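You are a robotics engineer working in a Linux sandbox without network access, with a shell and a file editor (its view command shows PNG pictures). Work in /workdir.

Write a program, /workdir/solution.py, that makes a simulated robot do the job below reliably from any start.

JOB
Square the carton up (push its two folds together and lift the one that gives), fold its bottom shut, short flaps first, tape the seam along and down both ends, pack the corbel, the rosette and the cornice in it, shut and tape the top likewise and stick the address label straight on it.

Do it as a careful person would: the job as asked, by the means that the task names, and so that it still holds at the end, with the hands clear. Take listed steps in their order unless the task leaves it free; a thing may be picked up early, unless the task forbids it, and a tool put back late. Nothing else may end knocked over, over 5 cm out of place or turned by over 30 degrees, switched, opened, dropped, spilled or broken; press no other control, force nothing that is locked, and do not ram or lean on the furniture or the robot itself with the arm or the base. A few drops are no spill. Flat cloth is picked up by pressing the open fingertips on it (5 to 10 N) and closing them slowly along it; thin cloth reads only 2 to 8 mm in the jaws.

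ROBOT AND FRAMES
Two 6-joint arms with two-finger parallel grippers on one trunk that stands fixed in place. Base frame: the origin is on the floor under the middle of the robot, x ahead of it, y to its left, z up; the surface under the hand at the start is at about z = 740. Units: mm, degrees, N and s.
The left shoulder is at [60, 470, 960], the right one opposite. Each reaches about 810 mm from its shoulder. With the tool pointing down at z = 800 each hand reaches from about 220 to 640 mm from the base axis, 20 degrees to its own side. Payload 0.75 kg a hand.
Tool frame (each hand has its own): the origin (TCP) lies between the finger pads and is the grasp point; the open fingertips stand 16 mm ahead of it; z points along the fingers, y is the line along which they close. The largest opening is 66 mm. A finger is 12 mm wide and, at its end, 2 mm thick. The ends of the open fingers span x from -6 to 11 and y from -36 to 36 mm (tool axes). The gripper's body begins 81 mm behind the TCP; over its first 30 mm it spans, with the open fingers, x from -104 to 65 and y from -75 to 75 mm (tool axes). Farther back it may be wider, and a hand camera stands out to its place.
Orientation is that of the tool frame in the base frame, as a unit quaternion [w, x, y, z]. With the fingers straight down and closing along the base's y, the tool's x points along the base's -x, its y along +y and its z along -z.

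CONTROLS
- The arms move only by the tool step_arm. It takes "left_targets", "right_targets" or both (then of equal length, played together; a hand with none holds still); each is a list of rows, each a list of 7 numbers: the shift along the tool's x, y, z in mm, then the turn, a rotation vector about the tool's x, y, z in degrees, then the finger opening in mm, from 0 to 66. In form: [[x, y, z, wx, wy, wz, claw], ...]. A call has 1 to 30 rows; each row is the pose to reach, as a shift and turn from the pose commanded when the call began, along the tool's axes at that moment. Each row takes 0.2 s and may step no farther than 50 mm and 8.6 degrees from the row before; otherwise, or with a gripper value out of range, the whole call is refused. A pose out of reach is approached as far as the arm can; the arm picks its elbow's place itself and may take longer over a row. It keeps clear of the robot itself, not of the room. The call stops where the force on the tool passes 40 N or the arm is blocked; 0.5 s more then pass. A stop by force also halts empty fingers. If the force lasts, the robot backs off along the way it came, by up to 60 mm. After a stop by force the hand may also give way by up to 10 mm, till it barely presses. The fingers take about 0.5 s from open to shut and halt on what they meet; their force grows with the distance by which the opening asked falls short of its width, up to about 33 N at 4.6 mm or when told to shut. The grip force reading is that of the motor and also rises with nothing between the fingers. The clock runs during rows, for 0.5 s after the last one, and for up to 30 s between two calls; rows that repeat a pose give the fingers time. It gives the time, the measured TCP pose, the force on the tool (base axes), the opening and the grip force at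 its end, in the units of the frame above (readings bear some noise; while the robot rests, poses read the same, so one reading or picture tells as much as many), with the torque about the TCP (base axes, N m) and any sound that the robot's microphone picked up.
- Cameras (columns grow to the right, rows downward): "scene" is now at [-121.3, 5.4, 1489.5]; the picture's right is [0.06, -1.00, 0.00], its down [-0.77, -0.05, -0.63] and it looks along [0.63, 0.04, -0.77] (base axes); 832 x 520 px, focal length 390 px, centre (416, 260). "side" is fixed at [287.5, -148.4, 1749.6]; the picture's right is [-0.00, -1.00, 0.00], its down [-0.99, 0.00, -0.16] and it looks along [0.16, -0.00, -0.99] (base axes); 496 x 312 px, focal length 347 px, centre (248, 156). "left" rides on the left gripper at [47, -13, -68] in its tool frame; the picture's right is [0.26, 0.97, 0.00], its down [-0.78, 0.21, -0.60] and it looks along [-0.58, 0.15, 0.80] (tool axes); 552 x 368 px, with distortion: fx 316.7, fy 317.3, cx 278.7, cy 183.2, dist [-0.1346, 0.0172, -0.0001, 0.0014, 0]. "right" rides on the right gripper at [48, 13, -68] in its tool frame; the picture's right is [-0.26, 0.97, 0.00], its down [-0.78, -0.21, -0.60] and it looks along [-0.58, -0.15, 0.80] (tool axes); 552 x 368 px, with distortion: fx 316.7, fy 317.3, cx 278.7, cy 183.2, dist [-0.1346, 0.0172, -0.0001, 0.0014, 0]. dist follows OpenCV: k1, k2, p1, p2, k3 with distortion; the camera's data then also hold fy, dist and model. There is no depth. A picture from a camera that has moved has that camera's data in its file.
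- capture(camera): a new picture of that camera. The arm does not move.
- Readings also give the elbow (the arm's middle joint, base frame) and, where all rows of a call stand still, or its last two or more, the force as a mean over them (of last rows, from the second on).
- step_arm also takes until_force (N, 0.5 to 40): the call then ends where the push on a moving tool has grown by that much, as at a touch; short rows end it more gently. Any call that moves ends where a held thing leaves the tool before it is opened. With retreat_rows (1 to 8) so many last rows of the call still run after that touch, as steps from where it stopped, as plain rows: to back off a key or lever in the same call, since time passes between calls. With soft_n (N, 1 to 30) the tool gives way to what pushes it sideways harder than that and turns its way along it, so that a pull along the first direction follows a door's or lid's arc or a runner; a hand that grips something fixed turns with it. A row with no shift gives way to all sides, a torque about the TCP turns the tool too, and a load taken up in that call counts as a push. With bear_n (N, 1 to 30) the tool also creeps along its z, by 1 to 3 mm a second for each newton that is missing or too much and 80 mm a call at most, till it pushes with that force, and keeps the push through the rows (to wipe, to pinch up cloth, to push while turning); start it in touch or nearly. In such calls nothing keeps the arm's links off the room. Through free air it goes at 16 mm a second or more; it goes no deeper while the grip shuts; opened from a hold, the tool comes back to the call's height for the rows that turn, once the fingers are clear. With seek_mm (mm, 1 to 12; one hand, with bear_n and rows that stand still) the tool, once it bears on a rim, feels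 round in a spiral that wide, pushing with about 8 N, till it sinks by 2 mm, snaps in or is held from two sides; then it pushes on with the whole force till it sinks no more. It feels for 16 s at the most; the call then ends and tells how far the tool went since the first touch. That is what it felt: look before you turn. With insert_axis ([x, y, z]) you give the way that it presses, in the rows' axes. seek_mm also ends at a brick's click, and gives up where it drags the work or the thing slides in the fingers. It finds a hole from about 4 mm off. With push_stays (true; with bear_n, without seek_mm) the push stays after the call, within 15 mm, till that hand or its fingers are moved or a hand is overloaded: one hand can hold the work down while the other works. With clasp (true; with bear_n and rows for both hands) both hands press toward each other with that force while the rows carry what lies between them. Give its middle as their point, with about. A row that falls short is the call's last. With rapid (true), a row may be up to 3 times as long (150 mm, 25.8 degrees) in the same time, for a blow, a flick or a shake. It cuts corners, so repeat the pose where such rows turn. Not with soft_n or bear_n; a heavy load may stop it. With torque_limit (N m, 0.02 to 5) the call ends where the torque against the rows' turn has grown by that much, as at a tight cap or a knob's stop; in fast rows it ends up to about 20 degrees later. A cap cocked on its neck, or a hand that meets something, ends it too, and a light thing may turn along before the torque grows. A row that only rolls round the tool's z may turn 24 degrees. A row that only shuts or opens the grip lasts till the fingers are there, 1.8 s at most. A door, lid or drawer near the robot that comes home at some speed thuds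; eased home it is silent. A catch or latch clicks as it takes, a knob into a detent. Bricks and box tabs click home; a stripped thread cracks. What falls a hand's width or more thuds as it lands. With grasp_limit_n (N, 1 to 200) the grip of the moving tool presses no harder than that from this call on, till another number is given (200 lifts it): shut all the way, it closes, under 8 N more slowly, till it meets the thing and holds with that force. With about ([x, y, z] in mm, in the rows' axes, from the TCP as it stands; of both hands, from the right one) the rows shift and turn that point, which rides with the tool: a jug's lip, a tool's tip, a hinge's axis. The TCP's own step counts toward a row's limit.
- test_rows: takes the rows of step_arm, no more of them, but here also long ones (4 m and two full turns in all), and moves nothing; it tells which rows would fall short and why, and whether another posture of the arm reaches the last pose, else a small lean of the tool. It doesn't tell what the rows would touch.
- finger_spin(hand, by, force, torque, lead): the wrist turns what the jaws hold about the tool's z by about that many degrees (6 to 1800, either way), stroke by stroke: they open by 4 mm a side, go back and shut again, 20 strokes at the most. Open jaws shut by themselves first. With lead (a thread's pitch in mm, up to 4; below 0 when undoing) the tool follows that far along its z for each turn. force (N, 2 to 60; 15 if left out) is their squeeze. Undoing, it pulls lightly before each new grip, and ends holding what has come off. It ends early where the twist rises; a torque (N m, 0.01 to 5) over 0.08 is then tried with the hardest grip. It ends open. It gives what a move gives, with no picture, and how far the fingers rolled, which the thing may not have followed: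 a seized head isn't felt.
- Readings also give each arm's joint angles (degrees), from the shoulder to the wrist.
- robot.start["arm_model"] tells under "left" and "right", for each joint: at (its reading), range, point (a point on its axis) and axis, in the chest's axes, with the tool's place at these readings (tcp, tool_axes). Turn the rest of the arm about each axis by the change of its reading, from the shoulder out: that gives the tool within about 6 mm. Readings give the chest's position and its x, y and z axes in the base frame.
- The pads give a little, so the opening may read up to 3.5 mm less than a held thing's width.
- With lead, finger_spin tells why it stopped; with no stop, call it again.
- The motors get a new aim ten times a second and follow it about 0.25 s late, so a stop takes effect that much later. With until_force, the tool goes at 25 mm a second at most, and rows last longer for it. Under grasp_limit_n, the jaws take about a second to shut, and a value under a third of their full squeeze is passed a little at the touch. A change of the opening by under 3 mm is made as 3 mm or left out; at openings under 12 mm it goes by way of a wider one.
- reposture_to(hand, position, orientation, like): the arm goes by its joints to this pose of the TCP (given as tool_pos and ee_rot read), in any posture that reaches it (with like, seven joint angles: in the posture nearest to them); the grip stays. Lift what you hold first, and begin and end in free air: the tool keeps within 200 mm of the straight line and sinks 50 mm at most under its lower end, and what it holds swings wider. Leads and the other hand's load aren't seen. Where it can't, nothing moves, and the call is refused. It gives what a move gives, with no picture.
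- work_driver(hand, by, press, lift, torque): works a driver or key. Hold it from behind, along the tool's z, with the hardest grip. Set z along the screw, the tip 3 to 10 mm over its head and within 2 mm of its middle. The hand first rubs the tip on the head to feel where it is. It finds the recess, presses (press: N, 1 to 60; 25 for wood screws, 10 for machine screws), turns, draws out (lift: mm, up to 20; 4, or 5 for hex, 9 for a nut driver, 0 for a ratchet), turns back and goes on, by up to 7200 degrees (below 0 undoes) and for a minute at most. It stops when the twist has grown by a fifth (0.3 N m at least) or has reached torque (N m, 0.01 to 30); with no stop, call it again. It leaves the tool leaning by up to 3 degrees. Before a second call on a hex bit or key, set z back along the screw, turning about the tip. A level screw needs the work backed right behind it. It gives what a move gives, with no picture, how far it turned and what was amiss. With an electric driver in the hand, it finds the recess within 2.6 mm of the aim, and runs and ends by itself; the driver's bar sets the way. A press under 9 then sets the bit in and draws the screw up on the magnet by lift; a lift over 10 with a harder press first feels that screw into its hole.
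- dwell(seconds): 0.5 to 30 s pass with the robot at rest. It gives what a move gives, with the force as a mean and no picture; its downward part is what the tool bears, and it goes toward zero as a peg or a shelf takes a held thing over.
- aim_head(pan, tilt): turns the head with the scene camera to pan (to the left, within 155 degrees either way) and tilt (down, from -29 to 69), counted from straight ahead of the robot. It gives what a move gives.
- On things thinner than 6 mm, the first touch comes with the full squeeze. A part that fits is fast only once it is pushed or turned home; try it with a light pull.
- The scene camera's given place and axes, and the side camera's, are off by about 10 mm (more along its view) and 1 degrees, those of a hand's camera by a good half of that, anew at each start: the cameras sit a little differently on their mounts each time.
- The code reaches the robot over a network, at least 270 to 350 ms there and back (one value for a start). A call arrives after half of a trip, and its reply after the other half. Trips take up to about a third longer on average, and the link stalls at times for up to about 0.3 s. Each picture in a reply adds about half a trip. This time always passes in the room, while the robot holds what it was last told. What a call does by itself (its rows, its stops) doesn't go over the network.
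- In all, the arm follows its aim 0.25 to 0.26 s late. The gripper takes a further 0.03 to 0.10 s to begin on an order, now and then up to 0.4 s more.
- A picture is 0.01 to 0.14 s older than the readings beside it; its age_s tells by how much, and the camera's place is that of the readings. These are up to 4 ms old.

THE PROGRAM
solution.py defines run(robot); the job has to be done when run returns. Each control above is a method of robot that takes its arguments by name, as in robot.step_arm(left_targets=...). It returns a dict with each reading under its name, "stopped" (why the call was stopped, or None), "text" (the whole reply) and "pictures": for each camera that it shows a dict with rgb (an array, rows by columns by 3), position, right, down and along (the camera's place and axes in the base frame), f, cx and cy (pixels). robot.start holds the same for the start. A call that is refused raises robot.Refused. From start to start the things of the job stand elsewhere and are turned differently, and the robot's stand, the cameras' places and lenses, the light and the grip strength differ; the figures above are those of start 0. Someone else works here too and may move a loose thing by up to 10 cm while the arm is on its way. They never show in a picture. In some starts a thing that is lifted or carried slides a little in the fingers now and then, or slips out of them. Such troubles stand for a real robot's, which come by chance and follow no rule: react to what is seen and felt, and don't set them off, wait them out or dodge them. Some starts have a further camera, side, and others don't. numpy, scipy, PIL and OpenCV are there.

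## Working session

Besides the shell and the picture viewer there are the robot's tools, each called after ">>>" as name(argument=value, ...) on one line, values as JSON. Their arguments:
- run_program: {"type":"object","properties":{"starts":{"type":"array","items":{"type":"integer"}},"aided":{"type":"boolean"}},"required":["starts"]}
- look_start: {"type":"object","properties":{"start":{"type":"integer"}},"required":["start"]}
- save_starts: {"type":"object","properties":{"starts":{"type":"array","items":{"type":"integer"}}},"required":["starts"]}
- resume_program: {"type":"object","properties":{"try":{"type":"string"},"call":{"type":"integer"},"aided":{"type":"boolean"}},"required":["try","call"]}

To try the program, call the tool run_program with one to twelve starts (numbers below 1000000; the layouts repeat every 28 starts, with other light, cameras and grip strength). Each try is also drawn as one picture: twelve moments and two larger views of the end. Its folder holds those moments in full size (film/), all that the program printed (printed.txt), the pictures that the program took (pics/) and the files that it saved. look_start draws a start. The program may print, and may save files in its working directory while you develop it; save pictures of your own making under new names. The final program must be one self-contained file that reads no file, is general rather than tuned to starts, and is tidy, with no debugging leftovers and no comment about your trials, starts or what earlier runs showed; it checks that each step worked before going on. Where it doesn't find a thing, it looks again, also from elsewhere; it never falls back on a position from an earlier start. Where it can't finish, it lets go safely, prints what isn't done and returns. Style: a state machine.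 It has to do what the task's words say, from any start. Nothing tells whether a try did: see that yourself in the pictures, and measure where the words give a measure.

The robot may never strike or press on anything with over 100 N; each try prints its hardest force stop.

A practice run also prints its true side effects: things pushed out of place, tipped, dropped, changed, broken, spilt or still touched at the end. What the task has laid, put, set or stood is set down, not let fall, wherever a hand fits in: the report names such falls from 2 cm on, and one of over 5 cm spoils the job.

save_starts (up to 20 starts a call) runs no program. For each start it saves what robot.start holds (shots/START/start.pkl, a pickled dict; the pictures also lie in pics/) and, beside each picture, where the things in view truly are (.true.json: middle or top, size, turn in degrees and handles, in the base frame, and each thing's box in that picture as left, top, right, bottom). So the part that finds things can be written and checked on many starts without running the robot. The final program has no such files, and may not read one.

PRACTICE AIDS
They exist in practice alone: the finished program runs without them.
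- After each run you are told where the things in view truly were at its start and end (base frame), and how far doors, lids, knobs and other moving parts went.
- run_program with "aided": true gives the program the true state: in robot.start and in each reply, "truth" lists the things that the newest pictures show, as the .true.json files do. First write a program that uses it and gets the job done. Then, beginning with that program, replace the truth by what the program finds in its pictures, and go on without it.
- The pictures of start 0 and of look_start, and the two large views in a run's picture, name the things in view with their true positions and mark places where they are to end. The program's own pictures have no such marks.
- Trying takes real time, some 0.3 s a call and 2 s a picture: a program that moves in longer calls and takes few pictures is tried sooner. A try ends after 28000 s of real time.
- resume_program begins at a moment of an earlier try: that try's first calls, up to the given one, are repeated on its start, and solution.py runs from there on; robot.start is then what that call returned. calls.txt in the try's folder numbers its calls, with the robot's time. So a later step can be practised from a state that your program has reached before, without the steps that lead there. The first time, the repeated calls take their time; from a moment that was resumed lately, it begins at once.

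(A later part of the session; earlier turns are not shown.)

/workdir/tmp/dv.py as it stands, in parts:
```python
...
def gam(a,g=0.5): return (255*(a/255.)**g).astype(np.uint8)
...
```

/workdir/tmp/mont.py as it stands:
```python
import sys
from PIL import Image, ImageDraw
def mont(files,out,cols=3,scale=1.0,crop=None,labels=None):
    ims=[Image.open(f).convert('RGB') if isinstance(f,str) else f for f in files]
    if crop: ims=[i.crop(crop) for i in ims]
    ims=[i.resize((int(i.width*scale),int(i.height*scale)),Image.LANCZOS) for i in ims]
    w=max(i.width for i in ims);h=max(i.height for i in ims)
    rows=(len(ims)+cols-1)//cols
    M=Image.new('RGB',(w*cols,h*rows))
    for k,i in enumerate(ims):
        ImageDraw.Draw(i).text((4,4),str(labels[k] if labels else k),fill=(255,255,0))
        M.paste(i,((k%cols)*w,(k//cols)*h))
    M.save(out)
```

```bash
cd /workdir; sed -n '/^def run/,$p' runs/014*/solution.py; echo -----; sed -n '/^def run/,$p' runs/017*/solution.py; echo -----;  sed -n '/^def run/,$p' runs/025*/solution.py; echo ------; cat tmp/run033.py; echo -----; cat tmp/run039.py; echo -----; cat tmp/run041.py; echo ----; cat tmp/run043.py; echo -----; sed -n '/^def run/,$p' runs/045*/solution.py
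```

```text
def run(robot):
    rig=Rig(Spy(robot)); L,R=rig.left,rig.right
    X=440
    RL=aim(-90,45,-90); R0=aim(90,8); RR=aim(90,40)
    rig.swing('left',tip([X,80,930],RL)); rig.swing('right',tip([X,-415,930],R0))
    rig.robot.aim_head(pan=-5,tilt=50)
    for dx,z in ((0,850),(60,900),(-40,860),(0,900),(0,800)):
        rig.go(tip([X+dx,55,z],RL),tip([X+dx,-415,z],R0),grips={'left':0,'right':50})
    rig.go(tip([X,75,752],RL),tip([X,-415,750],R0)); 
    rig.move(tip([X,70,738],RL),tip([X,-415,742],R0),speed=40); show(rig,'down')
    rig.move(right=tip([X,-300,743],R0),speed=60); show(rig,'slid')
    rig.go(right=[tip([X,-315,760],R0),tip([X,-315,756],RR)]); 
    rig.move(right=tip([X,-310,740],RR),speed=30)
    rig.move(right=tip([X,-290,740],RR),speed=30); show(rig,'in',('right','left','scene'))
    mark(rig,'down')
    A=tips(L).copy(); C=tips(R).copy(); say(A,C)
    for a,P in ((0,6),(4,6),(8,6),(12,6),(12,9),(12,12),(12,15),(12,18),(12,21),(12,24)):
        c,s=cs(a); u=vec(0,c,-s)
        R.push=u*P; L.push=-u*P
        rig.move(tip([X,70,738],RL),tip([X,70-360*c,743+360*s],RR),speed=40,hold=2); show(rig,f'a{a} P{P} d{np.linalg.norm(tips(L)-tips(R)):.0f}')
        if rig.robot.truth['carton left wall']['now']>10: break
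    rig.look('left'); rig.look('right')
    mark(rig,'gave')
-----
def run(robot):
    rig,_=resume(robot,'014','gave'); L,R=rig.left,rig.right
    X=440
    c,s=cs(35); D=tips(R)-150*vec(0,-c,s); say(D)
    for a in (45,60,75,87):
        c,s=cs(a); u=unit(vec(0,210+150*c,-150*s))
        R.push=u*5; L.push=-u*5*vec(1,1,0)
        rig.move(L.want,tip(D+150*vec(0,-c,s),aim(90,40)),speed=40)
    R.push=vec(0,3,-12); L.push=vec(0,0,0)
    rig.move(L.want,R.want,hold=2)
    rig.move(left=shifted(L.want,vec(0,25,25)),speed=40); show(rig,'alone')
    C,yaw=frame(rig); H=apply(C,vec(-44,106.5,85))
    def lp(b,r,hd,off=3):
        c,s=cs(b); return tip(H+C[:3,:3]@(vec(-c,-s,0)*r+vec(-s,c,0)*off),aim(hd,72))
    rig.move(left=shifted(L.want,vec(0,30,120)))
    say(L.q); rig.go(left=rig.by_joints('left',shifted(lp(0,55,-55,40),vec(0,0,80)))); say(L.q)
    rig.go(left=lp(0,55,-55,20)); show(rig,'ready')
    mark(rig,'ready')
    rig.move(left=[lp(b,55,-55+b/3) for b in (0,15,30,45)],speed=60); show(rig,'b45')
    rig.move(left=[lp(b,55,-55+b/3) for b in (30,15,0)],speed=60); show(rig,'b45 back')
    rig.move(left=[lp(b,55,-55+b/3) for b in (15,30,45,60,75,90)],speed=60); show(rig,'b90')
    rig.move(left=[lp(b,55,-55+b/3) for b in (75,60,45,30,15)],speed=60); show(rig,'b90 back')
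    rig.move(left=[lp(b,55-b/4,-55+b/3) for b in (15,30,45,60,75,90,105,120)],speed=60); show(rig,'b120')
    mark(rig,'b120')
    rig.move(left=[lp(b,55-b/4,-55+b/3) for b in (105,90,75,60,45,30)],speed=60); show(rig,'b120 back')
    rig.move(left=[lp(b,55-b/4,-55+b/3) for b in (45,60,75,90,100)],speed=60); show(rig,'b100')
    R.push=vec(0,0,0)
    rig.move(right=shifted(R.want,vec(0,-40,20)),speed=40); show(rig,'right off')
    rig.move(left=shifted(L.want,vec(-60,40,0)),speed=40); show(rig,'left off')
    rig.wait(5); show(rig,'later')
-----
def run(robot):
    rig=fresh(robot,85); L,R=rig.left,rig.right
    rig.move(shifted(L.want,vec(-20,60,120)),shifted(R.want,vec(0,-60,80)))
    rig.go(left=rig.by_joints('left',tip([330,250,1020],aim(-60,30))))
    show(rig,'clear')
    B=vec(*rig.robot.truth['carton back wall']['centre']); h0=rig.robot.truth['carton']['yaw']+90
    v=vec(*cs(h0),0); p0=B-38*v; H=25; p1=vec(385,-110,902)+76.5*vec(*cs(H),0)
    R0=aim(h0,90,-90)
    rig.go(right=rig.by_joints('right',tip(p0-110*v+vec(0,-40,90),R0)),grips={'right':40})
    rig.go(right=tip(p0-105*v,R0))
    rig.go(right=tip(p0,R0),speed=80)
    rig.fingers('right',0)
    def P(s): return tip(p0*(1-s)+p1*s+vec(0,0,70*math.sin(math.pi*s)**.6+15*s),aim(h0+(H-h0)*s,90*min(1,max(0,1-(s-.1)/.8)),-90))
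    rig.move(right=[P(s) for s in np.linspace(0,1,21)[1:]],speed=100)
    rig.go(right=R.want)
    rig.move(right=tip(p1,aim(H,0,-90)),speed=30); show(rig,'down')
    mark(rig,'down')
    Bc=vec(*rig.robot.truth['carton back wall']['centre']); h=rig.robot.truth['carton']['yaw']
    K=pose(vec(*Bc[:2],740)-76.5*vec(*cs(h+90),0),turn(EZ,h)); say(K[:3,3],h)
    Z=172
    def kp(s,n,z,hd,lean,roll,y=0): return tip(apply(K,vec(s,n,Z+z)),aim(h+hd,lean,roll),y)
    def kv(*a): return K[:3,:3]@vec(*a)
    def arc(b,r,off):
        c,s=cs(b); return r*s-off*c, r*c+off*s
    def near(b,r,off=8,up=0):
        d,z=arc(b,r,off); return kp(-105+d,-35,z-4+up,0,55,0)
    rig.go(rig.by_joints('left',near(30,55,60,20)),grips={'left':30})
    rig.go(near(30,55,25),speed=100); show(rig,'ready')
    for bs in ((40,55),(70,),(80,),(90,)):
        c,s=cs(bs[-1]); L.push=kv(c,0,-s)*3; R.push=kv(-2,0,0)
        rig.move([near(b,55-(b-35)/5,4) for b in bs],R.want,speed=50); show(rig,f'near{bs[-1]}')
    L.push=vec(0,0,-10); rig.move(L.want,hold=2); show(rig,'press',('left','scene'))
    R.push=vec(0,0,0); rig.fingers('right',30); rig.move(right=[shifted(R.want,vec(0,0,40)),tip(p1+vec(0,0,110),aim(H,15,-90))],speed=80); 
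    show(rig,'let go')
    mark(rig,'near',K=K,h=h)
------
def run(robot):
    rig,x=resume(robot,'025','down'); L,R=rig.left,rig.right
    rig.go(rig.by_joints('left',tip([300,200,1060],aim(-60,20)),1),grips={'left':66})
    h=-65; K=pose(vec(378,-85,740),turn(EZ,h)); Z=172
    def kp(s,n,z,hd,lean,roll,y=0): return tip(apply(K,vec(s,n,Z+z)),aim(h+hd,lean,roll),y)
    def kv(*a): return K[:3,:3]@vec(*a)
    def arc(b,r,off):
        c,s=cs(b); return r*s-off*c, r*c+off*s
    def hold(a,up): c,s=cs(a); return kp(76.5*c,76.5*s,-10+up,a,0,-90)
    rig.go(right=[shifted(R.want,vec(0,0,12)),hold(90,12)],speed=60); rig.move(right=hold(90,-1),speed=30)
    N=[-25]
    def lv(d,z): return kp(-105+d,N[0],z,0,15,90)
    def near(b,r,off):
        d,z=arc(b,r,off); return lv(d-34,z-13)
    def crease(sq):
        rig.go(near(0,50,28)); show(rig,'over',('left','scene'))
        for bs in ((15,30,45),(60,75,90)):
            c,s=cs(bs[-1]); L.push=kv(c,0,-s)*2.5; R.push=kv(-sq,0,0)
            rig.move([near(b,46,3) for b in bs],R.want,speed=60); show(rig,f'near{bs[-1]}')
        L.push=vec(0,0,-2); R.push=vec(0,0,0)
        rig.move(lv(9,-35),R.want,speed=50); rig.fingers('left',16); show(rig,'creased'); say(L.opening)
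        L.push=vec(0,0,0); rig.fingers('left',66); rig.move([lv(9,-35),lv(9,15),lv(-50,60),lv(-75,70)],speed=100); show(rig,'short')
    rig.go(rig.by_joints('left',near(0,70,45)))
    crease(2)
    rig.go(right=[hold(90,12)]+[hold(a,12) for a in np.linspace(90,-90,25)[1:]],speed=120); rig.move(right=hold(-90,-1),speed=30); show(rig,'turned')
    N[0]=15; crease(1)
    mark(rig,'short',K=K,h=h)
    def ll(n,z,s=-60): return kp(s,n,z,0,32,0)
    def first(b,r,off):
        d,z=arc(b,r,off); return ll(75-d,z)
    rig.go(rig.by_joints('left',ll(115,70,-150)),grips={'left':0})
    rig.go(first(0,55,35)); show(rig,'first0')
    for bs in ((0,15,30),(45,60),(75,90)):
        c,s=cs(bs[1]); L.push=kv(0,-c,-s)*2.8
        rig.move([first(b,48,3+5*cs(b)[0]) for b in bs],speed=60); show(rig,f'first{bs[-1]}')
    L.push=vec(0,0,-10); rig.move(L.want,hold=2); show(rig,'press',('left','scene'))
    mark(rig,'first',K=K,h=h)
    R.push=vec(0,0,0); rig.fingers('right',50)
    def rv(n,z,s=60): return kp(s,n,z,-90,0,-90)
    def second(b,r,off):
        d,z=arc(b,r,off); return rv(-75+d+25,z)
    rig.move(right=[rv(-76,50,40),second(0,52,12)],speed=80)
    for bs in ((15,30),(45,60),(75,90)):
        c,s=cs(bs[1]); R.push=kv(0,c,-s)*2.8
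        rig.move(right=[second(b,50,3) for b in bs],speed=60); show(rig,f'second{bs[1]}')
    R.push=vec(0,0,-8); rig.move(right=R.want,hold=2)
    L.push=vec(0,0,0); rig.move(ll(15,18),speed=60); rig.go(ll(0,15),grips={'left':56}); L.push=vec(0,0,-10); rig.move(ll(0,3),speed=30,hold=1)
    R.push=vec(0,0,0)
    rig.go(right=shifted(R.want,kv(30,0,60))); rig.go(right=rig.by_joints('right',tip([400,-400,1000],aim(10,0))))
    show(rig,'shut',('left','scene'))
    mark(rig,'shut')
-----
def run(robot):
    rig,x=resume(robot,'033','short'); L,R=rig.left,rig.right
    h=-41; K=pose(vec(378,-125,740),turn(EZ,h)); Z=172; dry=hasattr(robot,'told')
    def kp(s,n,z,hd,lean,roll,y=0): return tip(apply(K,vec(s,n,Z+z)),aim(h+hd,lean,roll),y)
    def kv(*a): return K[:3,:3]@vec(*a)
    def arc(b,r,off):
        c,s=cs(b); return r*s-off*c, r*c+off*s
    def hold(a,up): c,s=cs(a); return kp(76.5*c,76.5*s,-10+up,a,0,-90)
    def ll(n,z,s=-60): return kp(s,n,z,0,32,0)
    rig.go(rig.by_joints('left',ll(115,90,-170)),grips={'left':0})
    rig.go(right=[shifted(R.want,vec(0,0,12)),hold(-90,12)],speed=60); rig.move(right=hold(-90,-1),speed=30); show(rig,'placed')
    if not dry: K,h=stood2(rig); say(K[:3,3],h)
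    def first(b,r,off):
        d,z=arc(b,r,off); return ll(75-d,z)
    rig.go(first(0,55,35))
    for bs in ((0,15,30),(45,60),(75,90)):
        c,s=cs(bs[1]); L.push=kv(0,-c,-s)*4
        rig.move([first(b,48,3+5*cs(b)[0]) for b in bs],speed=60)
    L.push=vec(0,0,-10); rig.move(L.want,hold=2); show(rig,'press')
    R.push=vec(0,0,0); rig.fingers('right',50)
    def rv(n,z,s=60): return kp(s,n,z,-90,0,-90)
    def second(b,r,off):
        d,z=arc(b,r,off); return rv(-75+d+25,z)
    rig.move(right=[rv(-76,50,40),second(0,52,12)],speed=80)
    for bs in ((15,30),(45,60),(75,90)):
        c,s=cs(bs[1]); R.push=kv(0,c,-s)*2.8
        rig.move(right=[second(b,50,3) for b in bs],speed=60)
    R.push=vec(0,0,-8); rig.move(right=R.want,hold=2)
    L.push=vec(0,0,0); rig.move(ll(15,18),speed=60); rig.go(ll(0,15),grips={'left':56}); L.push=vec(0,0,-10); rig.move(ll(0,3),speed=30,hold=1)
    R.push=vec(0,0,0)
    rig.go(right=shifted(R.want,kv(30,0,60))); rig.go(right=rig.by_joints('right',tip([400,-400,1000],aim(10,0))))
    show(rig,'shut')
    if not dry: K,h=stood2(rig); say(K[:3,3],h)
    mark(rig,'shut',K=K,h=h)
    t=rig.robot.truth['red tape gun']; Gw=pose(t['centre'],turn(EZ,t['yaw']))@pose(vec(140.5,-49.5,0))
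    T=Gw@pose(vec(-192,32,-5),aim(180,0,0))
    G=[pose(vec(-197,33,-11),turn(EY,-48)@aim(180,0,0))]
    def gun(take=False):
        if dry: return
        Gw,e=gun_true(rig,R.at@inv(G[0])); g=inv(Gw)@R.at; k=inv(K)@Gw
        say('   roller',k[:3,3],'psi',round(math.degrees(math.atan2(k[0,0],-k[2,0]))),'axis',k[:3,2].round(2).tolist(),'G',g[:3,3],'slip',rotvec(G[0][:3,:3].T@g[:3,:3]),'op',R.opening,'M',(K[:3,:3].T@R.moment).round(2).tolist())
        if take: G[0]=g
    rig.go(right=rig.by_joints('right',shifted(T,vec(0,0,110))),grips={'right':56}); show(rig,'above',('right',))
    rig.go(right=T,speed=80); rig.fingers('right',0); R.load=3.0
    rig.go(right=shifted(T,vec(0,0,200)),speed=80); show(rig,'high',('right','scene',)); gun(True)
    Z=175
    def gp(s,z,psi,n=0):
        c,sn=cs(psi); a=vec(sn,0,-c); b=vec(c,0,sn)
        return K@pose(vec(s,n,z),np.c_[a,b,np.cross(a,b)])@G[0]
    rig.go(right=rig.by_joints('right',gp(150,Z+30,-30),1)); show(rig,'ready',('right','left','scene')); gun(True)
    mark(rig,'ready',K=K,h=h,G=G[0],T=T)
    R.point=inv(G[0])[:3,3]
    rig.go(right=gp(140,Z-35,-32))
    R.push=kv(-5,0,0); rig.move(right=gp(121,Z-35,-32),speed=30,hold=2); show(rig,'touch',('scene',)); gun()
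    rig.move(right=gp(121,Z+22,-32),speed=40)
    R.push=kv(0,0,0); rig.move(right=gp(103,Z+20,-28),speed=60)
    R.push=kv(0,0,-6); rig.move(right=gp(103,Z+13,-25),speed=60,hold=1); show(rig,'land',('scene',)); gun()
    rig.move(right=gp(15,Z+13,-15),speed=50); show(rig,'top',('left','scene')); gun()
    L.push=vec(0,0,0); rig.move(ll(0,25),speed=60); show(rig,'free',('left','scene'))
    def side(z): return kp(-55,52,z,-50,55,0)
    rig.go([ll(50,25),side(18)],grips={'left':0}); L.push=vec(0,0,-12); rig.move(side(0),speed=30,hold=1); show(rig,'side',('left','scene'))
    mark(rig,'side',K=K,h=h,G=G[0],T=T)
    rig.move(right=gp(-90,Z+13,35),speed=50); show(rig,'top',('left','scene')); gun()
    rig.move(right=gp(-135,Z+13,44),speed=40); show(rig,'off',('scene',)); gun()
    R.push=kv(0,0,0); rig.move(right=gp(-130,Z-10,49),speed=60)
    R.push=kv(5,0,0); rig.move(right=gp(-121,Z-10,49),speed=60,hold=1); show(rig,'wall',('scene',)); gun()
    rig.move(right=gp(-121,Z-60,49),speed=40); show(rig,'down',('scene',)); gun()
    R.push=kv(0,0,0); rig.move(right=gp(-135,Z-60,45),speed=60); rig.move(right=gp(-150,Z+10,20),speed=60); show(rig,'up',('scene',)); gun()
    rig.move(right=gp(-140,Z+80,0),speed=60); show(rig,'cut',('scene',)); gun()
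    mark(rig,'taped',K=K,h=h,G=G[0],T=T)
-----
def run(robot):
    rig,x=resume(robot,'039','side'); L,R=rig.left,rig.right
    dry=type(robot).__name__=='Fake'; K,h=stood2(rig); G=[x['G']]; Z=175; say(K[:3,3],h)
    def kv(*a): return K[:3,:3]@vec(*a)
    def gun(take=False):
        if dry: return
        Gw,e=gun_true(rig,R.at@inv(G[0])); g=inv(Gw)@R.at; k=inv(K)@Gw
        say('   roller',k[:3,3],'read',(inv(K)@R.at@inv(G[0]))[:3,3],'psi',round(math.degrees(math.atan2(k[0,0],-k[2,0]))),'axis',k[:3,2].round(2).tolist(),'slip',rotvec(G[0][:3,:3].T@g[:3,:3]),'op',R.opening,'M',(K[:3,:3].T@R.moment).round(2).tolist())
    def gp(s,z,psi,n=0):
        c,sn=cs(psi); a=vec(sn,0,-c); b=vec(c,0,sn)
        return K@pose(vec(s,n,z),np.c_[a,b,np.cross(a,b)])@G[0]
    L.push=vec(0,0,-15); rig.move(L.want,hold=1)
    rig.move(right=gp(-90,Z+13,35,5),speed=50); show(rig,'top',('scene',)); gun()
    R.push=kv(0,0,-3); rig.move(right=gp(-125,Z+13,48,5),speed=40); show(rig,'off',('scene',)); gun()
    R.push=kv(0,0,0); rig.move(right=gp(-130,Z-5,56),speed=60); show(rig,'by',('scene',)); gun()
    R.push=kv(10,0,0); rig.move(right=gp(-121,Z-5,56),speed=60,hold=1); show(rig,'wall',('scene',)); gun()
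    for z in (25,45,62):
        rig.move(right=gp(-121,Z-z,56),speed=30); show(rig,'down',('scene',)); gun()
    R.push=kv(0,0,0); rig.move(right=gp(-135,Z-60,45),speed=60); rig.move(right=gp(-170,Z+10,20),speed=60); show(rig,'up',('scene',)); gun()
    rig.move(right=gp(-140,Z+110,0),speed=60); show(rig,'cut',('scene',)); gun()
    rig.go(right=gp(100,Z+110,-20)); show(rig,'away',('scene',)); gun()
    mark(rig,'taped',K=K,h=h,G=G[0],T=x['T'])
----
def run(robot):
    rig,x=resume(robot,'041','taped'); L,R=rig.left,rig.right
    dry=type(robot).__name__=='Fake'; K,h=stood2(rig); G=x['G']; T=x['T']; Z=175; say(K[:3,3],h)
    def kv(*a): return K[:3,:3]@vec(*a)
    L.push=vec(0,0,0); rig.move(shifted(L.want,vec(0,0,100)),speed=100)
    R.point=np.zeros(3)
    Gw=T@inv(pose(vec(-192,32,-5),aim(180,0,0))); a=Gw[:3,0]
    def arc(d):
        c,s=cs(d); v=vec(-210,33,18); p=vec(13,0,-29)+vec(v[0]*c+v[2]*s,v[1],-v[0]*s+v[2]*c)
        return Gw@pose(p,aim(180,0,0))
    rig.go(right=rig.by_joints('right',shifted(arc(48),vec(0,0,50))))
    rig.move(right=[arc(d) for d in (48,40,30,22,15)],speed=70)
    R.load=0; rig.move(right=[arc(7),arc(0.5)],speed=50); rig.fingers('right',56); rig.go(right=shifted(R.want,vec(0,0,120)),grips={'right':56}); show(rig,'back'); say(rig.robot.truth['red tape gun'])
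    def hands(c,h,lean,roll=0,half=108):
        F=pose(c,turn(EZ,h)); half+=5*cs(lean)[0]
        return tip(apply(F,vec(-half,0,0)),aim(h,lean,roll)), tip(apply(F,vec(half,0,0)),aim(h+180,lean,-roll))
    c=K[:3,3]+vec(0,0,115)
    A,B=hands(c+vec(0,0,150),h,35,0,135)
    rig.go(rig.by_joints('left',A),rig.by_joints('right',B),grips={'left':30,'right':30})
    rig.go(*hands(c,h,35,0,128)); show(rig,'by',('scene','left','right'))
    mark(rig,'by',K=K,h=h)
    def carry(path,F=7,speed=80):
        P=[hands(*p) for p in path]; d=turn(EZ,path[-1][1])[:,0]
        L.push,R.push=F*d,-F*d
        return rig.move([p[0] for p in P],[p[1] for p in P],speed=speed)
    carry([(c,h,35)],speed=30); show(rig,'clasp')
    top=vec(390,-110,950)
    carry([(c+vec(0,0,40),h,35)]); show(rig,'lift')
    c1=c+vec(0,0,40)
    for u in (0.5,1): carry([(c1+(top-c1)*w,h+(-90-h)*w,35) for w in np.linspace(u-0.4,u,5)]); show(rig,'yaw')
    carry([(top,-90,l) for l in (45,55,65,75,90)]); show(rig,'level')
    for u in (90,180): carry([(top,-90,90,-r) for r in np.linspace(u-80,u,9)],speed=130); show(rig,'roll')
    carry([(top,-90,l,-180) for l in (80,70,55)]); show(rig,'tilt')
    low=vec(390,-110,802)
    carry([(low,-90,55,-180)]); show(rig,'down')
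    L.push=R.push=vec(0,0,0); rig.move(*hands(low,-90,55,-180,135),speed=60); show(rig,'free')
    rig.go(*hands(low+vec(0,0,130),-90,55,-180,150)); show(rig,'up')
    mark(rig,'upright')
-----
def run(robot):
    rig,x=resume(robot,'043','by'); L,R=rig.left,rig.right
    dry=type(robot).__name__=='Fake'; K,h=stood2(rig)
    def hands(c,h,lean,roll=0,half=108,ll=None):
        F=pose(c,turn(EZ,h)); half+=5*cs(lean)[0]
        return tip(apply(F,vec(-half,0,0)),aim(h,ll or lean,roll)), tip(apply(F,vec(half,0,0)),aim(h+180,lean,-roll))
    def carry(path,F=7,speed=80,**k):
        P=[hands(*p) for p in path]; d=turn(EZ,path[-1][1])[:,0]
        L.push,R.push=F*d,-F*d
        return rig.move([p[0] for p in P],[p[1] for p in P],speed=speed,**k)
    c=K[:3,3]+vec(0,0,110)
    rig.go(*hands(c,h,35,0,125),grips={'left':66,'right':66})
    carry([(c,h,35)],10,speed=30); show(rig,'clasp')
    carry([(c+vec(0,0,45),h,35)],10,speed=180)
    for i in range(3): show(rig,f'up {rig.clock}')
    L.push=R.push=vec(0,0,0); rig.move(*hands(c+vec(0,0,20),h,35,0,125)); rig.go(*hands(c,h,35,0,125))
    carry([(c,h,35)],5,speed=30)
    end=vec(390,-160,850)
    for u in (0.33,0.67,1): carry([(c+(end-c)*w,h+(-90-h)*w,35) for w in np.linspace(u-0.25,u,4)],5,speed=60); show(rig,'yaw')
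    L.push=R.push=vec(0,0,0); rig.move(*hands(end,-90,35,0,125)); show(rig,'free')
    c,h=end,-90
    if not dry: K,h=stood2(rig); c=K[:3,3]+vec(0,0,110); say(c,h)
    rig.go(*zip(*[hands(c,h,l,0,128) for l in (50,65,80,90)])); show(rig,'level',('scene','left','right')); mark(rig,'level')
    for lean,F in ((90,8),(70,8)):
        carry([(c,h,lean)],F,speed=30); show(rig,'clasp')
        carry([(c+vec(0,0,30),h,lean)],F,speed=150)
        for i in range(3): show(rig,f'up {rig.clock}')
        carry([(c,h,lean)],F,speed=50)
        L.push=R.push=vec(0,0,0); rig.move(*hands(c,h,lean,0,125)); rig.go(*hands(c,h,70,0,125))
```

```bash
cd /workdir; cat tmp/geo.py; cat tmp/dv.py; cat tmp/g2.py; cat tmp/lay.py; cat runs/046*/log.txt | cut -c1-220; ls runs/046*/ runs/046*/pics
```

```text
exec(open('/workdir/src/kin.py').read())
np.set_printoptions(precision=0, suppress=True, linewidth=200)
def cs(a): return math.cos(math.radians(a)), math.sin(math.radians(a))
def tip(p,R,y=0.0): return pose(np.asarray(p,float)-16*R[:,2]-y*R[:,1],R)
def box(T,x,y,z,name=''):
    lo=np.array([x[0],y[0],z[0]],float);hi=np.array([x[1],y[1],z[1]],float)
    return (T@pose((lo+hi)/2),(hi-lo)/2,name)
def hand_boxes(T,op,hand=None,q=None,fingers=True):
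    B=[box(T,(-22,22),(-75,75),(-135,-81),'rail'),box(T,(-70,-20),(-20,20),(-150,-113),'brack'),box(T,(-104,-66),(-24,24),(-137,-98),'mount'),box(T,(20,65),(-28,28),(-100,-58),'cam'),box(T,(-32,32),(-32,32),(-225,-135),'wrist')]
    if fingers:
      for sg in (1,-1):
        for z0 in range(0,96,16):
            w=min(6+0.3*(z0+8),27); t=2+0.27*(z0+8)
            B.append(box(T,(-w,w),sorted((sg*op/2,sg*(op/2+t))),(16-z0-16,16-z0),f'fing{z0}'))
    if q is not None:
        _,P,_=forward(hand,q)
        for a,b,nm,r in ((P[2],P[3],'fore',30),(P[0],P[2],'upper',35)):
            z=unit(b-a);x=unit(np.cross(z,EZ+0.01));B.append(box(pose(a,np.c_[x,np.cross(z,x),z]),(-r,r),(-r,r),(0,np.linalg.norm(b-a)),nm))
    return B
def pts(b,step=8):
    T,h,_=b
    g=[np.linspace(-v,v,max(2,int(2*v/step)+1)) for v in h]
    P=np.stack(np.meshgrid(*g,indexing='ij'),-1).reshape(-1,3)
    P=P[(np.abs(np.abs(P)-h)<1e-6).any(1)]
    return apply(T,P)
def sdf(b,P):
    d=np.abs(apply(inv(b[0]),P))-b[1]
    return np.linalg.norm(np.maximum(d,0),axis=1)+np.minimum(d.max(1),0)
def clear(A,B):
    best=(999,'','')
    for a in A:
        P=None
        for b in B:
            if np.linalg.norm(a[0][:3,3]-b[0][:3,3])-np.linalg.norm(a[1])-np.linalg.norm(b[1])>best[0]: continue
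            if P is None: P=pts(a)
            d=min(sdf(b,P).min(),sdf(a,pts(b)).min())
            if d<best[0]: best=(int(round(d)),a[2],b[2])
    return best
def carton(K,Z,near=0,far=0,plus=0,minus=0):
    B={'body':box(K,(-108,108),(-78,78),(0,Z-4),'body')}
    for nm,hd,d,w,zz,b in (('far',0,105,72,Z-4,far),('near',180,105,72,Z-4,near),('plus',90,75,105,Z,plus),('minus',-90,75,105,Z,minus)):
        H=K@pose(vec(0,0,0),turn(EZ,hd))@pose(vec(d,0,zz),turn(EY,-b))
        B[nm]=box(H,(0,3),(-w,w),(0,76),nm)
    return B
TABLE=box(np.eye(4),(150,900),(-700,900),(700,740),'table'); PLATE=box(np.eye(4),(-100,190),(-700,700),(790,833),'plate')
import sys,json,glob,pickle
exec(open('/workdir/src/kin.py').read()); exec(open('/workdir/src/cam.py').read())
from PIL import Image,ImageDraw
from mont import mont
np.set_printoptions(precision=1,suppress=True,linewidth=200)
def load(f):
    d=json.load(open(f[:-4]+'.json')); d['rgb']=np.array(Image.open(f).convert('RGB')); return Camera(d)
def gam(a,g=0.5): return (255*(a/255.)**g).astype(np.uint8)
def ortho(c,x0,x1,y0,y1,z,s=1.0,grid=20,g=0.5):
    xs=np.arange(x1,x0,-s); ys=np.arange(y1,y0,-s)
    P=np.stack(list(np.meshgrid(xs,ys,indexing='ij'))+[np.full((len(xs),len(ys)),z)],-1)
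    im=Image.fromarray(gam(c.sample(P),g)); d=ImageDraw.Draw(im,'RGBA')
    if grid:
        for x in range(int(np.ceil(x0/grid))*grid,int(x1),grid): d.line([(0,(x1-x)/s),(im.width,(x1-x)/s)],fill=(0,255,255,60)); d.text((0,(x1-x)/s),str(x))
        for y in range(int(np.ceil(y0/grid))*grid,int(y1),grid): d.line([((y1-y)/s,0),((y1-y)/s,im.height)],fill=(0,255,255,60)); d.text(((y1-y)/s,im.height-12),str(y))
    return im
from geo import *
import json,glob
def truth(n):
    T={}
    for f in glob.glob(f'../shots/{n}/pics/*.true.json'):
        d=json.load(open(f))
        for t in (d if isinstance(d,list) else d.get('things',d)): T[t['name']]=t
    return T
if __name__=='__main__':
  for n in range(28):
    t=truth(n).get('red tape gun')
    if not t: print(n,'none'); continue
    Gw=pose(t['centre'],turn(EZ,t['yaw']))@pose(vec(140.5,-49.5,0)); T=Gw@pose(vec(-192,32,-5),aim(180,0,0))
    print(n,t['centre'],t['yaw'],posture('right',T,1))
from dv import *
from g2 import truth
ims=[]
for n in range(28):
    t=truth(n); k=0.34
    im=Image.new('RGB',(int(1100*k),int(700*k)),'white'); d=ImageDraw.Draw(im)
    def P(x,y): return ((400-y)*k,(850-x)*k)
    for x in range(200,900,100): d.line([P(x,450),P(x,-700)],fill=(225,225,225))
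    for y in range(-700,500,100): d.line([P(150,y),P(850,y)],fill=(225,225,225) if y else (150,150,150))
    for nm,o in t.items():
        if 'size' not in o or 'yaw' not in o: continue
        c=o.get('centre') or o.get('top'); 
        if c is None: continue
        a,b=o['size'][0]/2,o['size'][1]/2; R=turn(EZ,o['yaw'])[:2,:2]
        if nm=='carton': pts=[(-105,-123),(255,-123),(255,123),(-105,123)]
        elif nm.startswith('carton'): continue
        else: pts=[(-a,-b),(a,-b),(a,b),(-a,b)]
        col={'corbel':'blue','rosette':'magenta','cornice':'orange','carton':'brown','red tape gun':'red','address label':'green'}.get(nm,'gray')
        d.polygon([P(*(R@p+c[:2])) for p in pts],outline=col,fill=col if nm in('corbel','rosette','cornice') else None)
    d.text((2,2),str(n),fill='black'); ims.append(im)
mont(ims,'m1.png',5,1,labels=['']*28)
t=truth(0)
for k in ('corbel','rosette','cornice'): print(t[k])
print([ (k,v.get('centre'),v.get('size')) for k,v in t.items() if not k.startswith('carton') and v.get('centre',[0,999])[1]<420])
#331 by: c[494, -163, 864] y93.0 t90 L=88 B=92 R=88 b[92 90 90 90 ] t[0 -0 -1? 1 ]  | l e[-2  0 -1] F[ 0  0 -6] r e[-1  0  0] F[ 7  0 -8]
#333 clasp: c[501, -166, 864] y94.0 t90 L=88 B=92 R=88 b[92 90 90 90 ] t[0 -0 -1? -2 ]  | l e[-3 -3  7] F[-11  23   9] r e[ 6 -8  1] F[  8 -14  -7]
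#335 lift: c[503, -166, 888] y94.0 t90 L=88 B=92 R=88 b[91 90 90 90 ] t[0 -0 -1? -2 ]  | l e[-1 -3 -6] F[  5   5 -10] r e[ 7 -8  3] F[  9 -12  -5]
#337 top: c[483, -126, 930] y92.0 t90 L=88 B=92 R=88 b[91 90 90 90 ] t[0 -0 -1? -2 ]  | l e[-5 -4 -1] F[ 8  3 -7] r e[ 6 -8  1] F[  8 -10  -7]
#339 roll: c[434, -124, 1002] y91.0 t150 L=88 B=92 R=88 b[90 90 90 90 ] t[0 -0 0 -2? ]  | l e[-6 -1 -1] F[ 7  3 -9] r e[ 4 -5  5] F[  5 -10  -4]
#341 roll: c[350, -120, 996] y89.0 t151 L=88 B=92 R=88 b[90 90 90 90 ] t[0 -0 0 -2? ]  | l e[ 2  3 -2] F[ 6  4 -7] r e[ 1 -1  6] F[  1 -10  -2]
#343 roll: c[313, -119, 919] y89.0 t91 L=88 B=92 R=88 b[90 90 90 90 ] t[0 -0 0? -1 ]  | l e[5 5 0] F[ 4  6 -5] r e[-4  1  5] F[ 3 -9 -5]
#345 tilt: c[315, -120, 918] y89.0 t90 L=88 B=92 R=88 b[90 90 90 90 ] t[0 -0 0? -1 ]  | l e[5 3 0] F[ 2  8 -7] r e[0 2 4] F[ 1 -7 -7]
#347 low: c[315, -118, 807] y89.0 t90 L=88 B=92 R=88 b[90 90 90 90 ] t[0 -0 0 -1 ]  | l e[6 4 4] F[-7 16  5] r e[-2  3  2] F[ -6 -11   4]
#349 down: c[315, -118, 793] y89.0 t90 L=88 B=92 R=88 b[90 90 90 90 ] t[0 -0 0 -1 ]  | l e[7 4 6] F[-7 18  6] r e[-1  3  2] F[ -7 -10   6]
#351 free: c[313, -119, 790] y89.0 t90 L=88 B=92 R=88 b[90 90 90 90 ] t[0 -0 0 -1 ]  | l e[2 1 0] F[ 8 -7 -9] r e[1 2 2] F[ 6  1 -8]
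#354 up: c[313, -119, 790] y89.0 t90 L=88 B=92 R=88 b[90 90 90? 90? ] t[0 -0 0 -1 ]  | l e[0 1 0] F[ 0  0 -7] r e[-1 -1  0] F[ 9  0 -4]
MARK upright call 355
runs/046_start15/:
calls.txt
film
film.png
jlog.pkl
log.txt
mark_upright.pkl
pics
printed.txt
solution.py

runs/046_start15/pics:
387_scene.json
387_scene.png
388_left.json
388_left.png
389_right.json
389_right.png
391_scene.json
391_scene.png
393_scene.json
393_scene.png
395_scene.json
395_scene.png
397_scene.json
397_scene.png
399_scene.json
399_scene.png
401_scene.json
401_scene.png
403_scene.json
403_scene.png
405_scene.json
405_scene.png
407_scene.json
407_scene.png
409_scene.json
409_scene.png
412_scene.json
412_scene.png
```

```bash
cd /workdir/tmp; python3 lay.py; cp m1.png m2.png; python3 - <<'P'
from dv import *
im=Image.fromarray(gam(np.array(Image.open('../runs/046_start15/pics/412_scene.png').convert('RGB')),0.7)); im=im.resize((1248,780)); im.save('m1.png')
P
```

```text
{'name': 'corbel', 'centre': [402.0, -53.0, 765.0], 'size': [85.0, 48.0, 50.0], 'yaw': 178.0, 'tilt': 0, 'foot_top_z': [740.0, 790.0], 'box': [140, 38, 191, 116]}
{'name': 'rosette', 'centre': [329.0, 88.0, 751.0], 'size': [52.0, 52.0, 22.0], 'yaw': 141.0, 'tilt': 0, 'foot_top_z': [740.0, 762.0], 'box': [264, 18, 326, 84]}
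{'name': 'cornice', 'centre': [544.0, 94.0, 757.0], 'size': [110.0, 44.0, 34.0], 'yaw': 46.0, 'tilt': 0, 'foot_top_z': [740.0, 774.0], 'box': [223, 153, 284, 220]}
[('corbel', [402.0, -53.0, 765.0], [85.0, 48.0, 50.0]), ('rosette', [329.0, 88.0, 751.0], [52.0, 52.0, 22.0]), ('cornice', [544.0, 94.0, 757.0], [110.0, 44.0, 34.0]), ('address label', [635.0, -415.0, 815.0], [76.0, 114.0, 0.0]), ('red tape gun', [448.0, -571.0, 769.0], [307.0, 125.0, 58.0]), ('label feeder', [661.0, -415.0, 777.0], [120.0, 118.0, 75.0])]
```

View /workdir/tmp/m2.png

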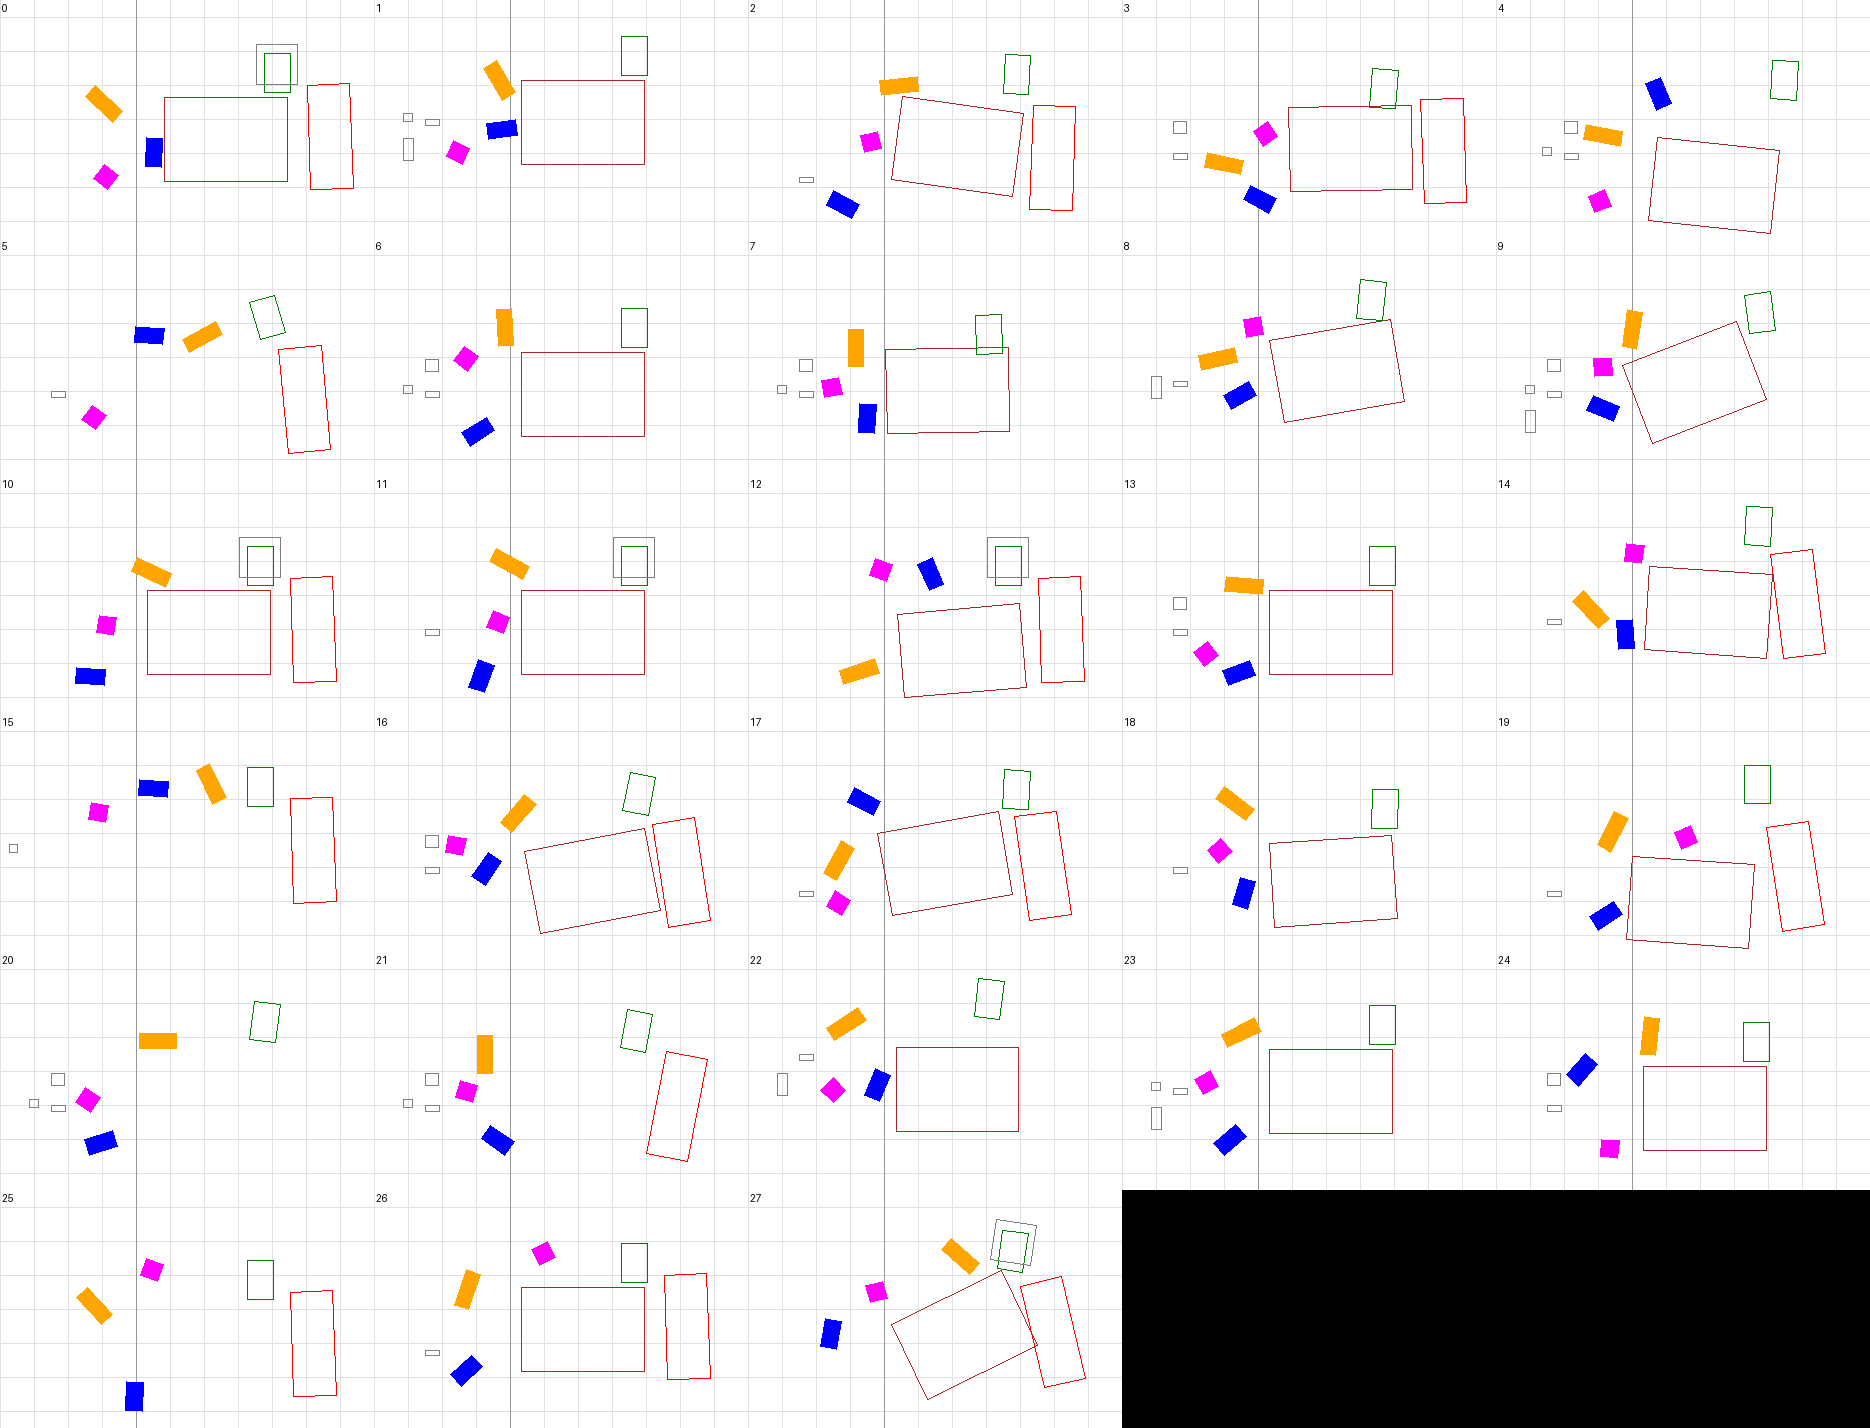

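View /workdir/tmp/m1.png

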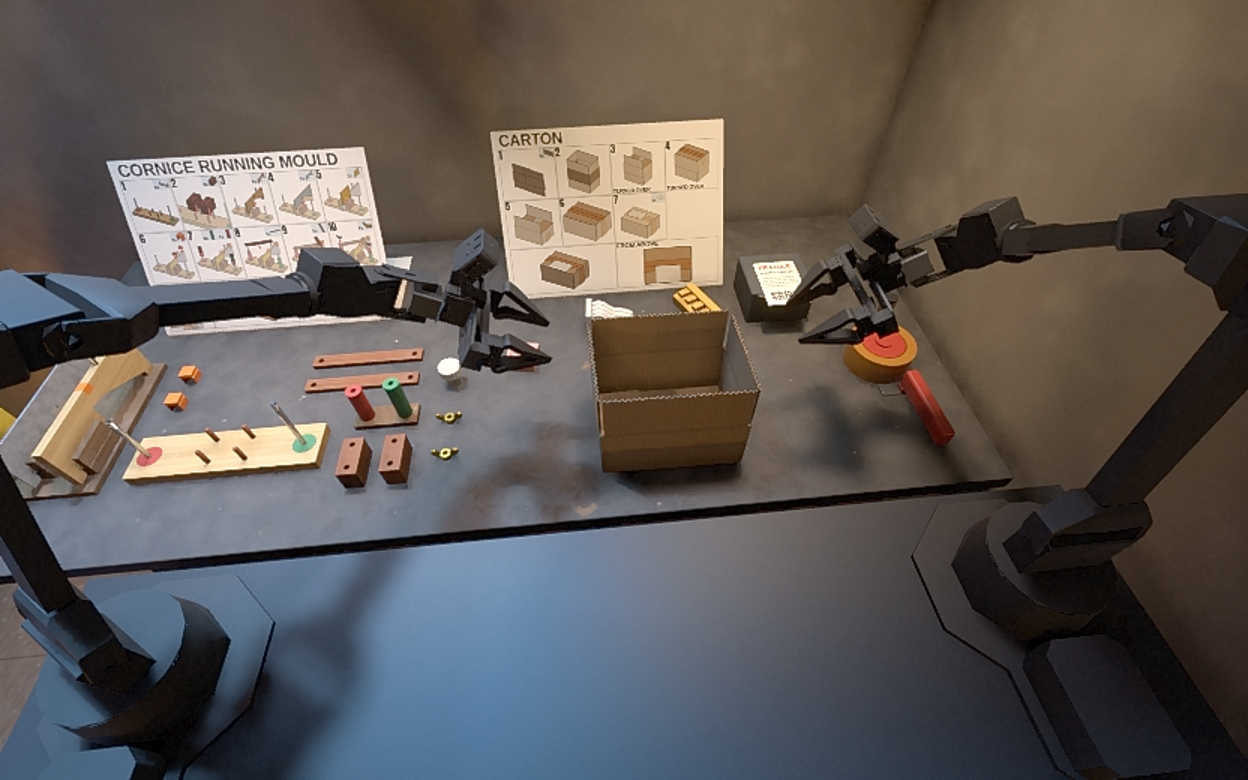

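```bash
cd /workdir/tmp; rm -f m1.png m2.png; python3 - <<'P'
from dv import *
ims=[Image.open(f'../shots/{n}/pics/000_scene.png').convert('RGB').crop((130,40,730,380)) for n in range(0,28,2) if n!=0][:12]
mont(ims,'m1.png',3,1.0,labels=[str(n) for n in range(2,28,2)])
P
ls ../shots/3/pics; cat ../shots/3/pics/000_scene.json; cat ../shots/3/pics/000_left.json
```

```text
000_left.json
000_left.png
000_left.true.json
000_right.json
000_right.png
000_right.true.json
000_scene.json
000_scene.png
000_scene.true.json
000_side.json
000_side.png
000_side.true.json
{"position": [-134.9, -15.0, 1476.0], "right": [-0.2038, -0.979, 0.0], "down": [-0.851, 0.1771, -0.4944], "along": [0.4841, -0.1008, -0.8692], "f": 390.1, "cx": 416.0, "cy": 260.0, "age_s": 0.106}{"position": [306.0, 4.9, 1075.0], "right": [-0.2517, 0.9677, 0.0181], "down": [0.782, 0.1923, 0.5928], "along": [0.5701, 0.1634, -0.8052], "f": 316.7, "cx": 278.7, "cy": 183.2, "fy": 317.3, "dist": [-0.1346, 0.0172, -0.0001, 0.0014, 0], "model": "radial", "age_s": 0.095}
```

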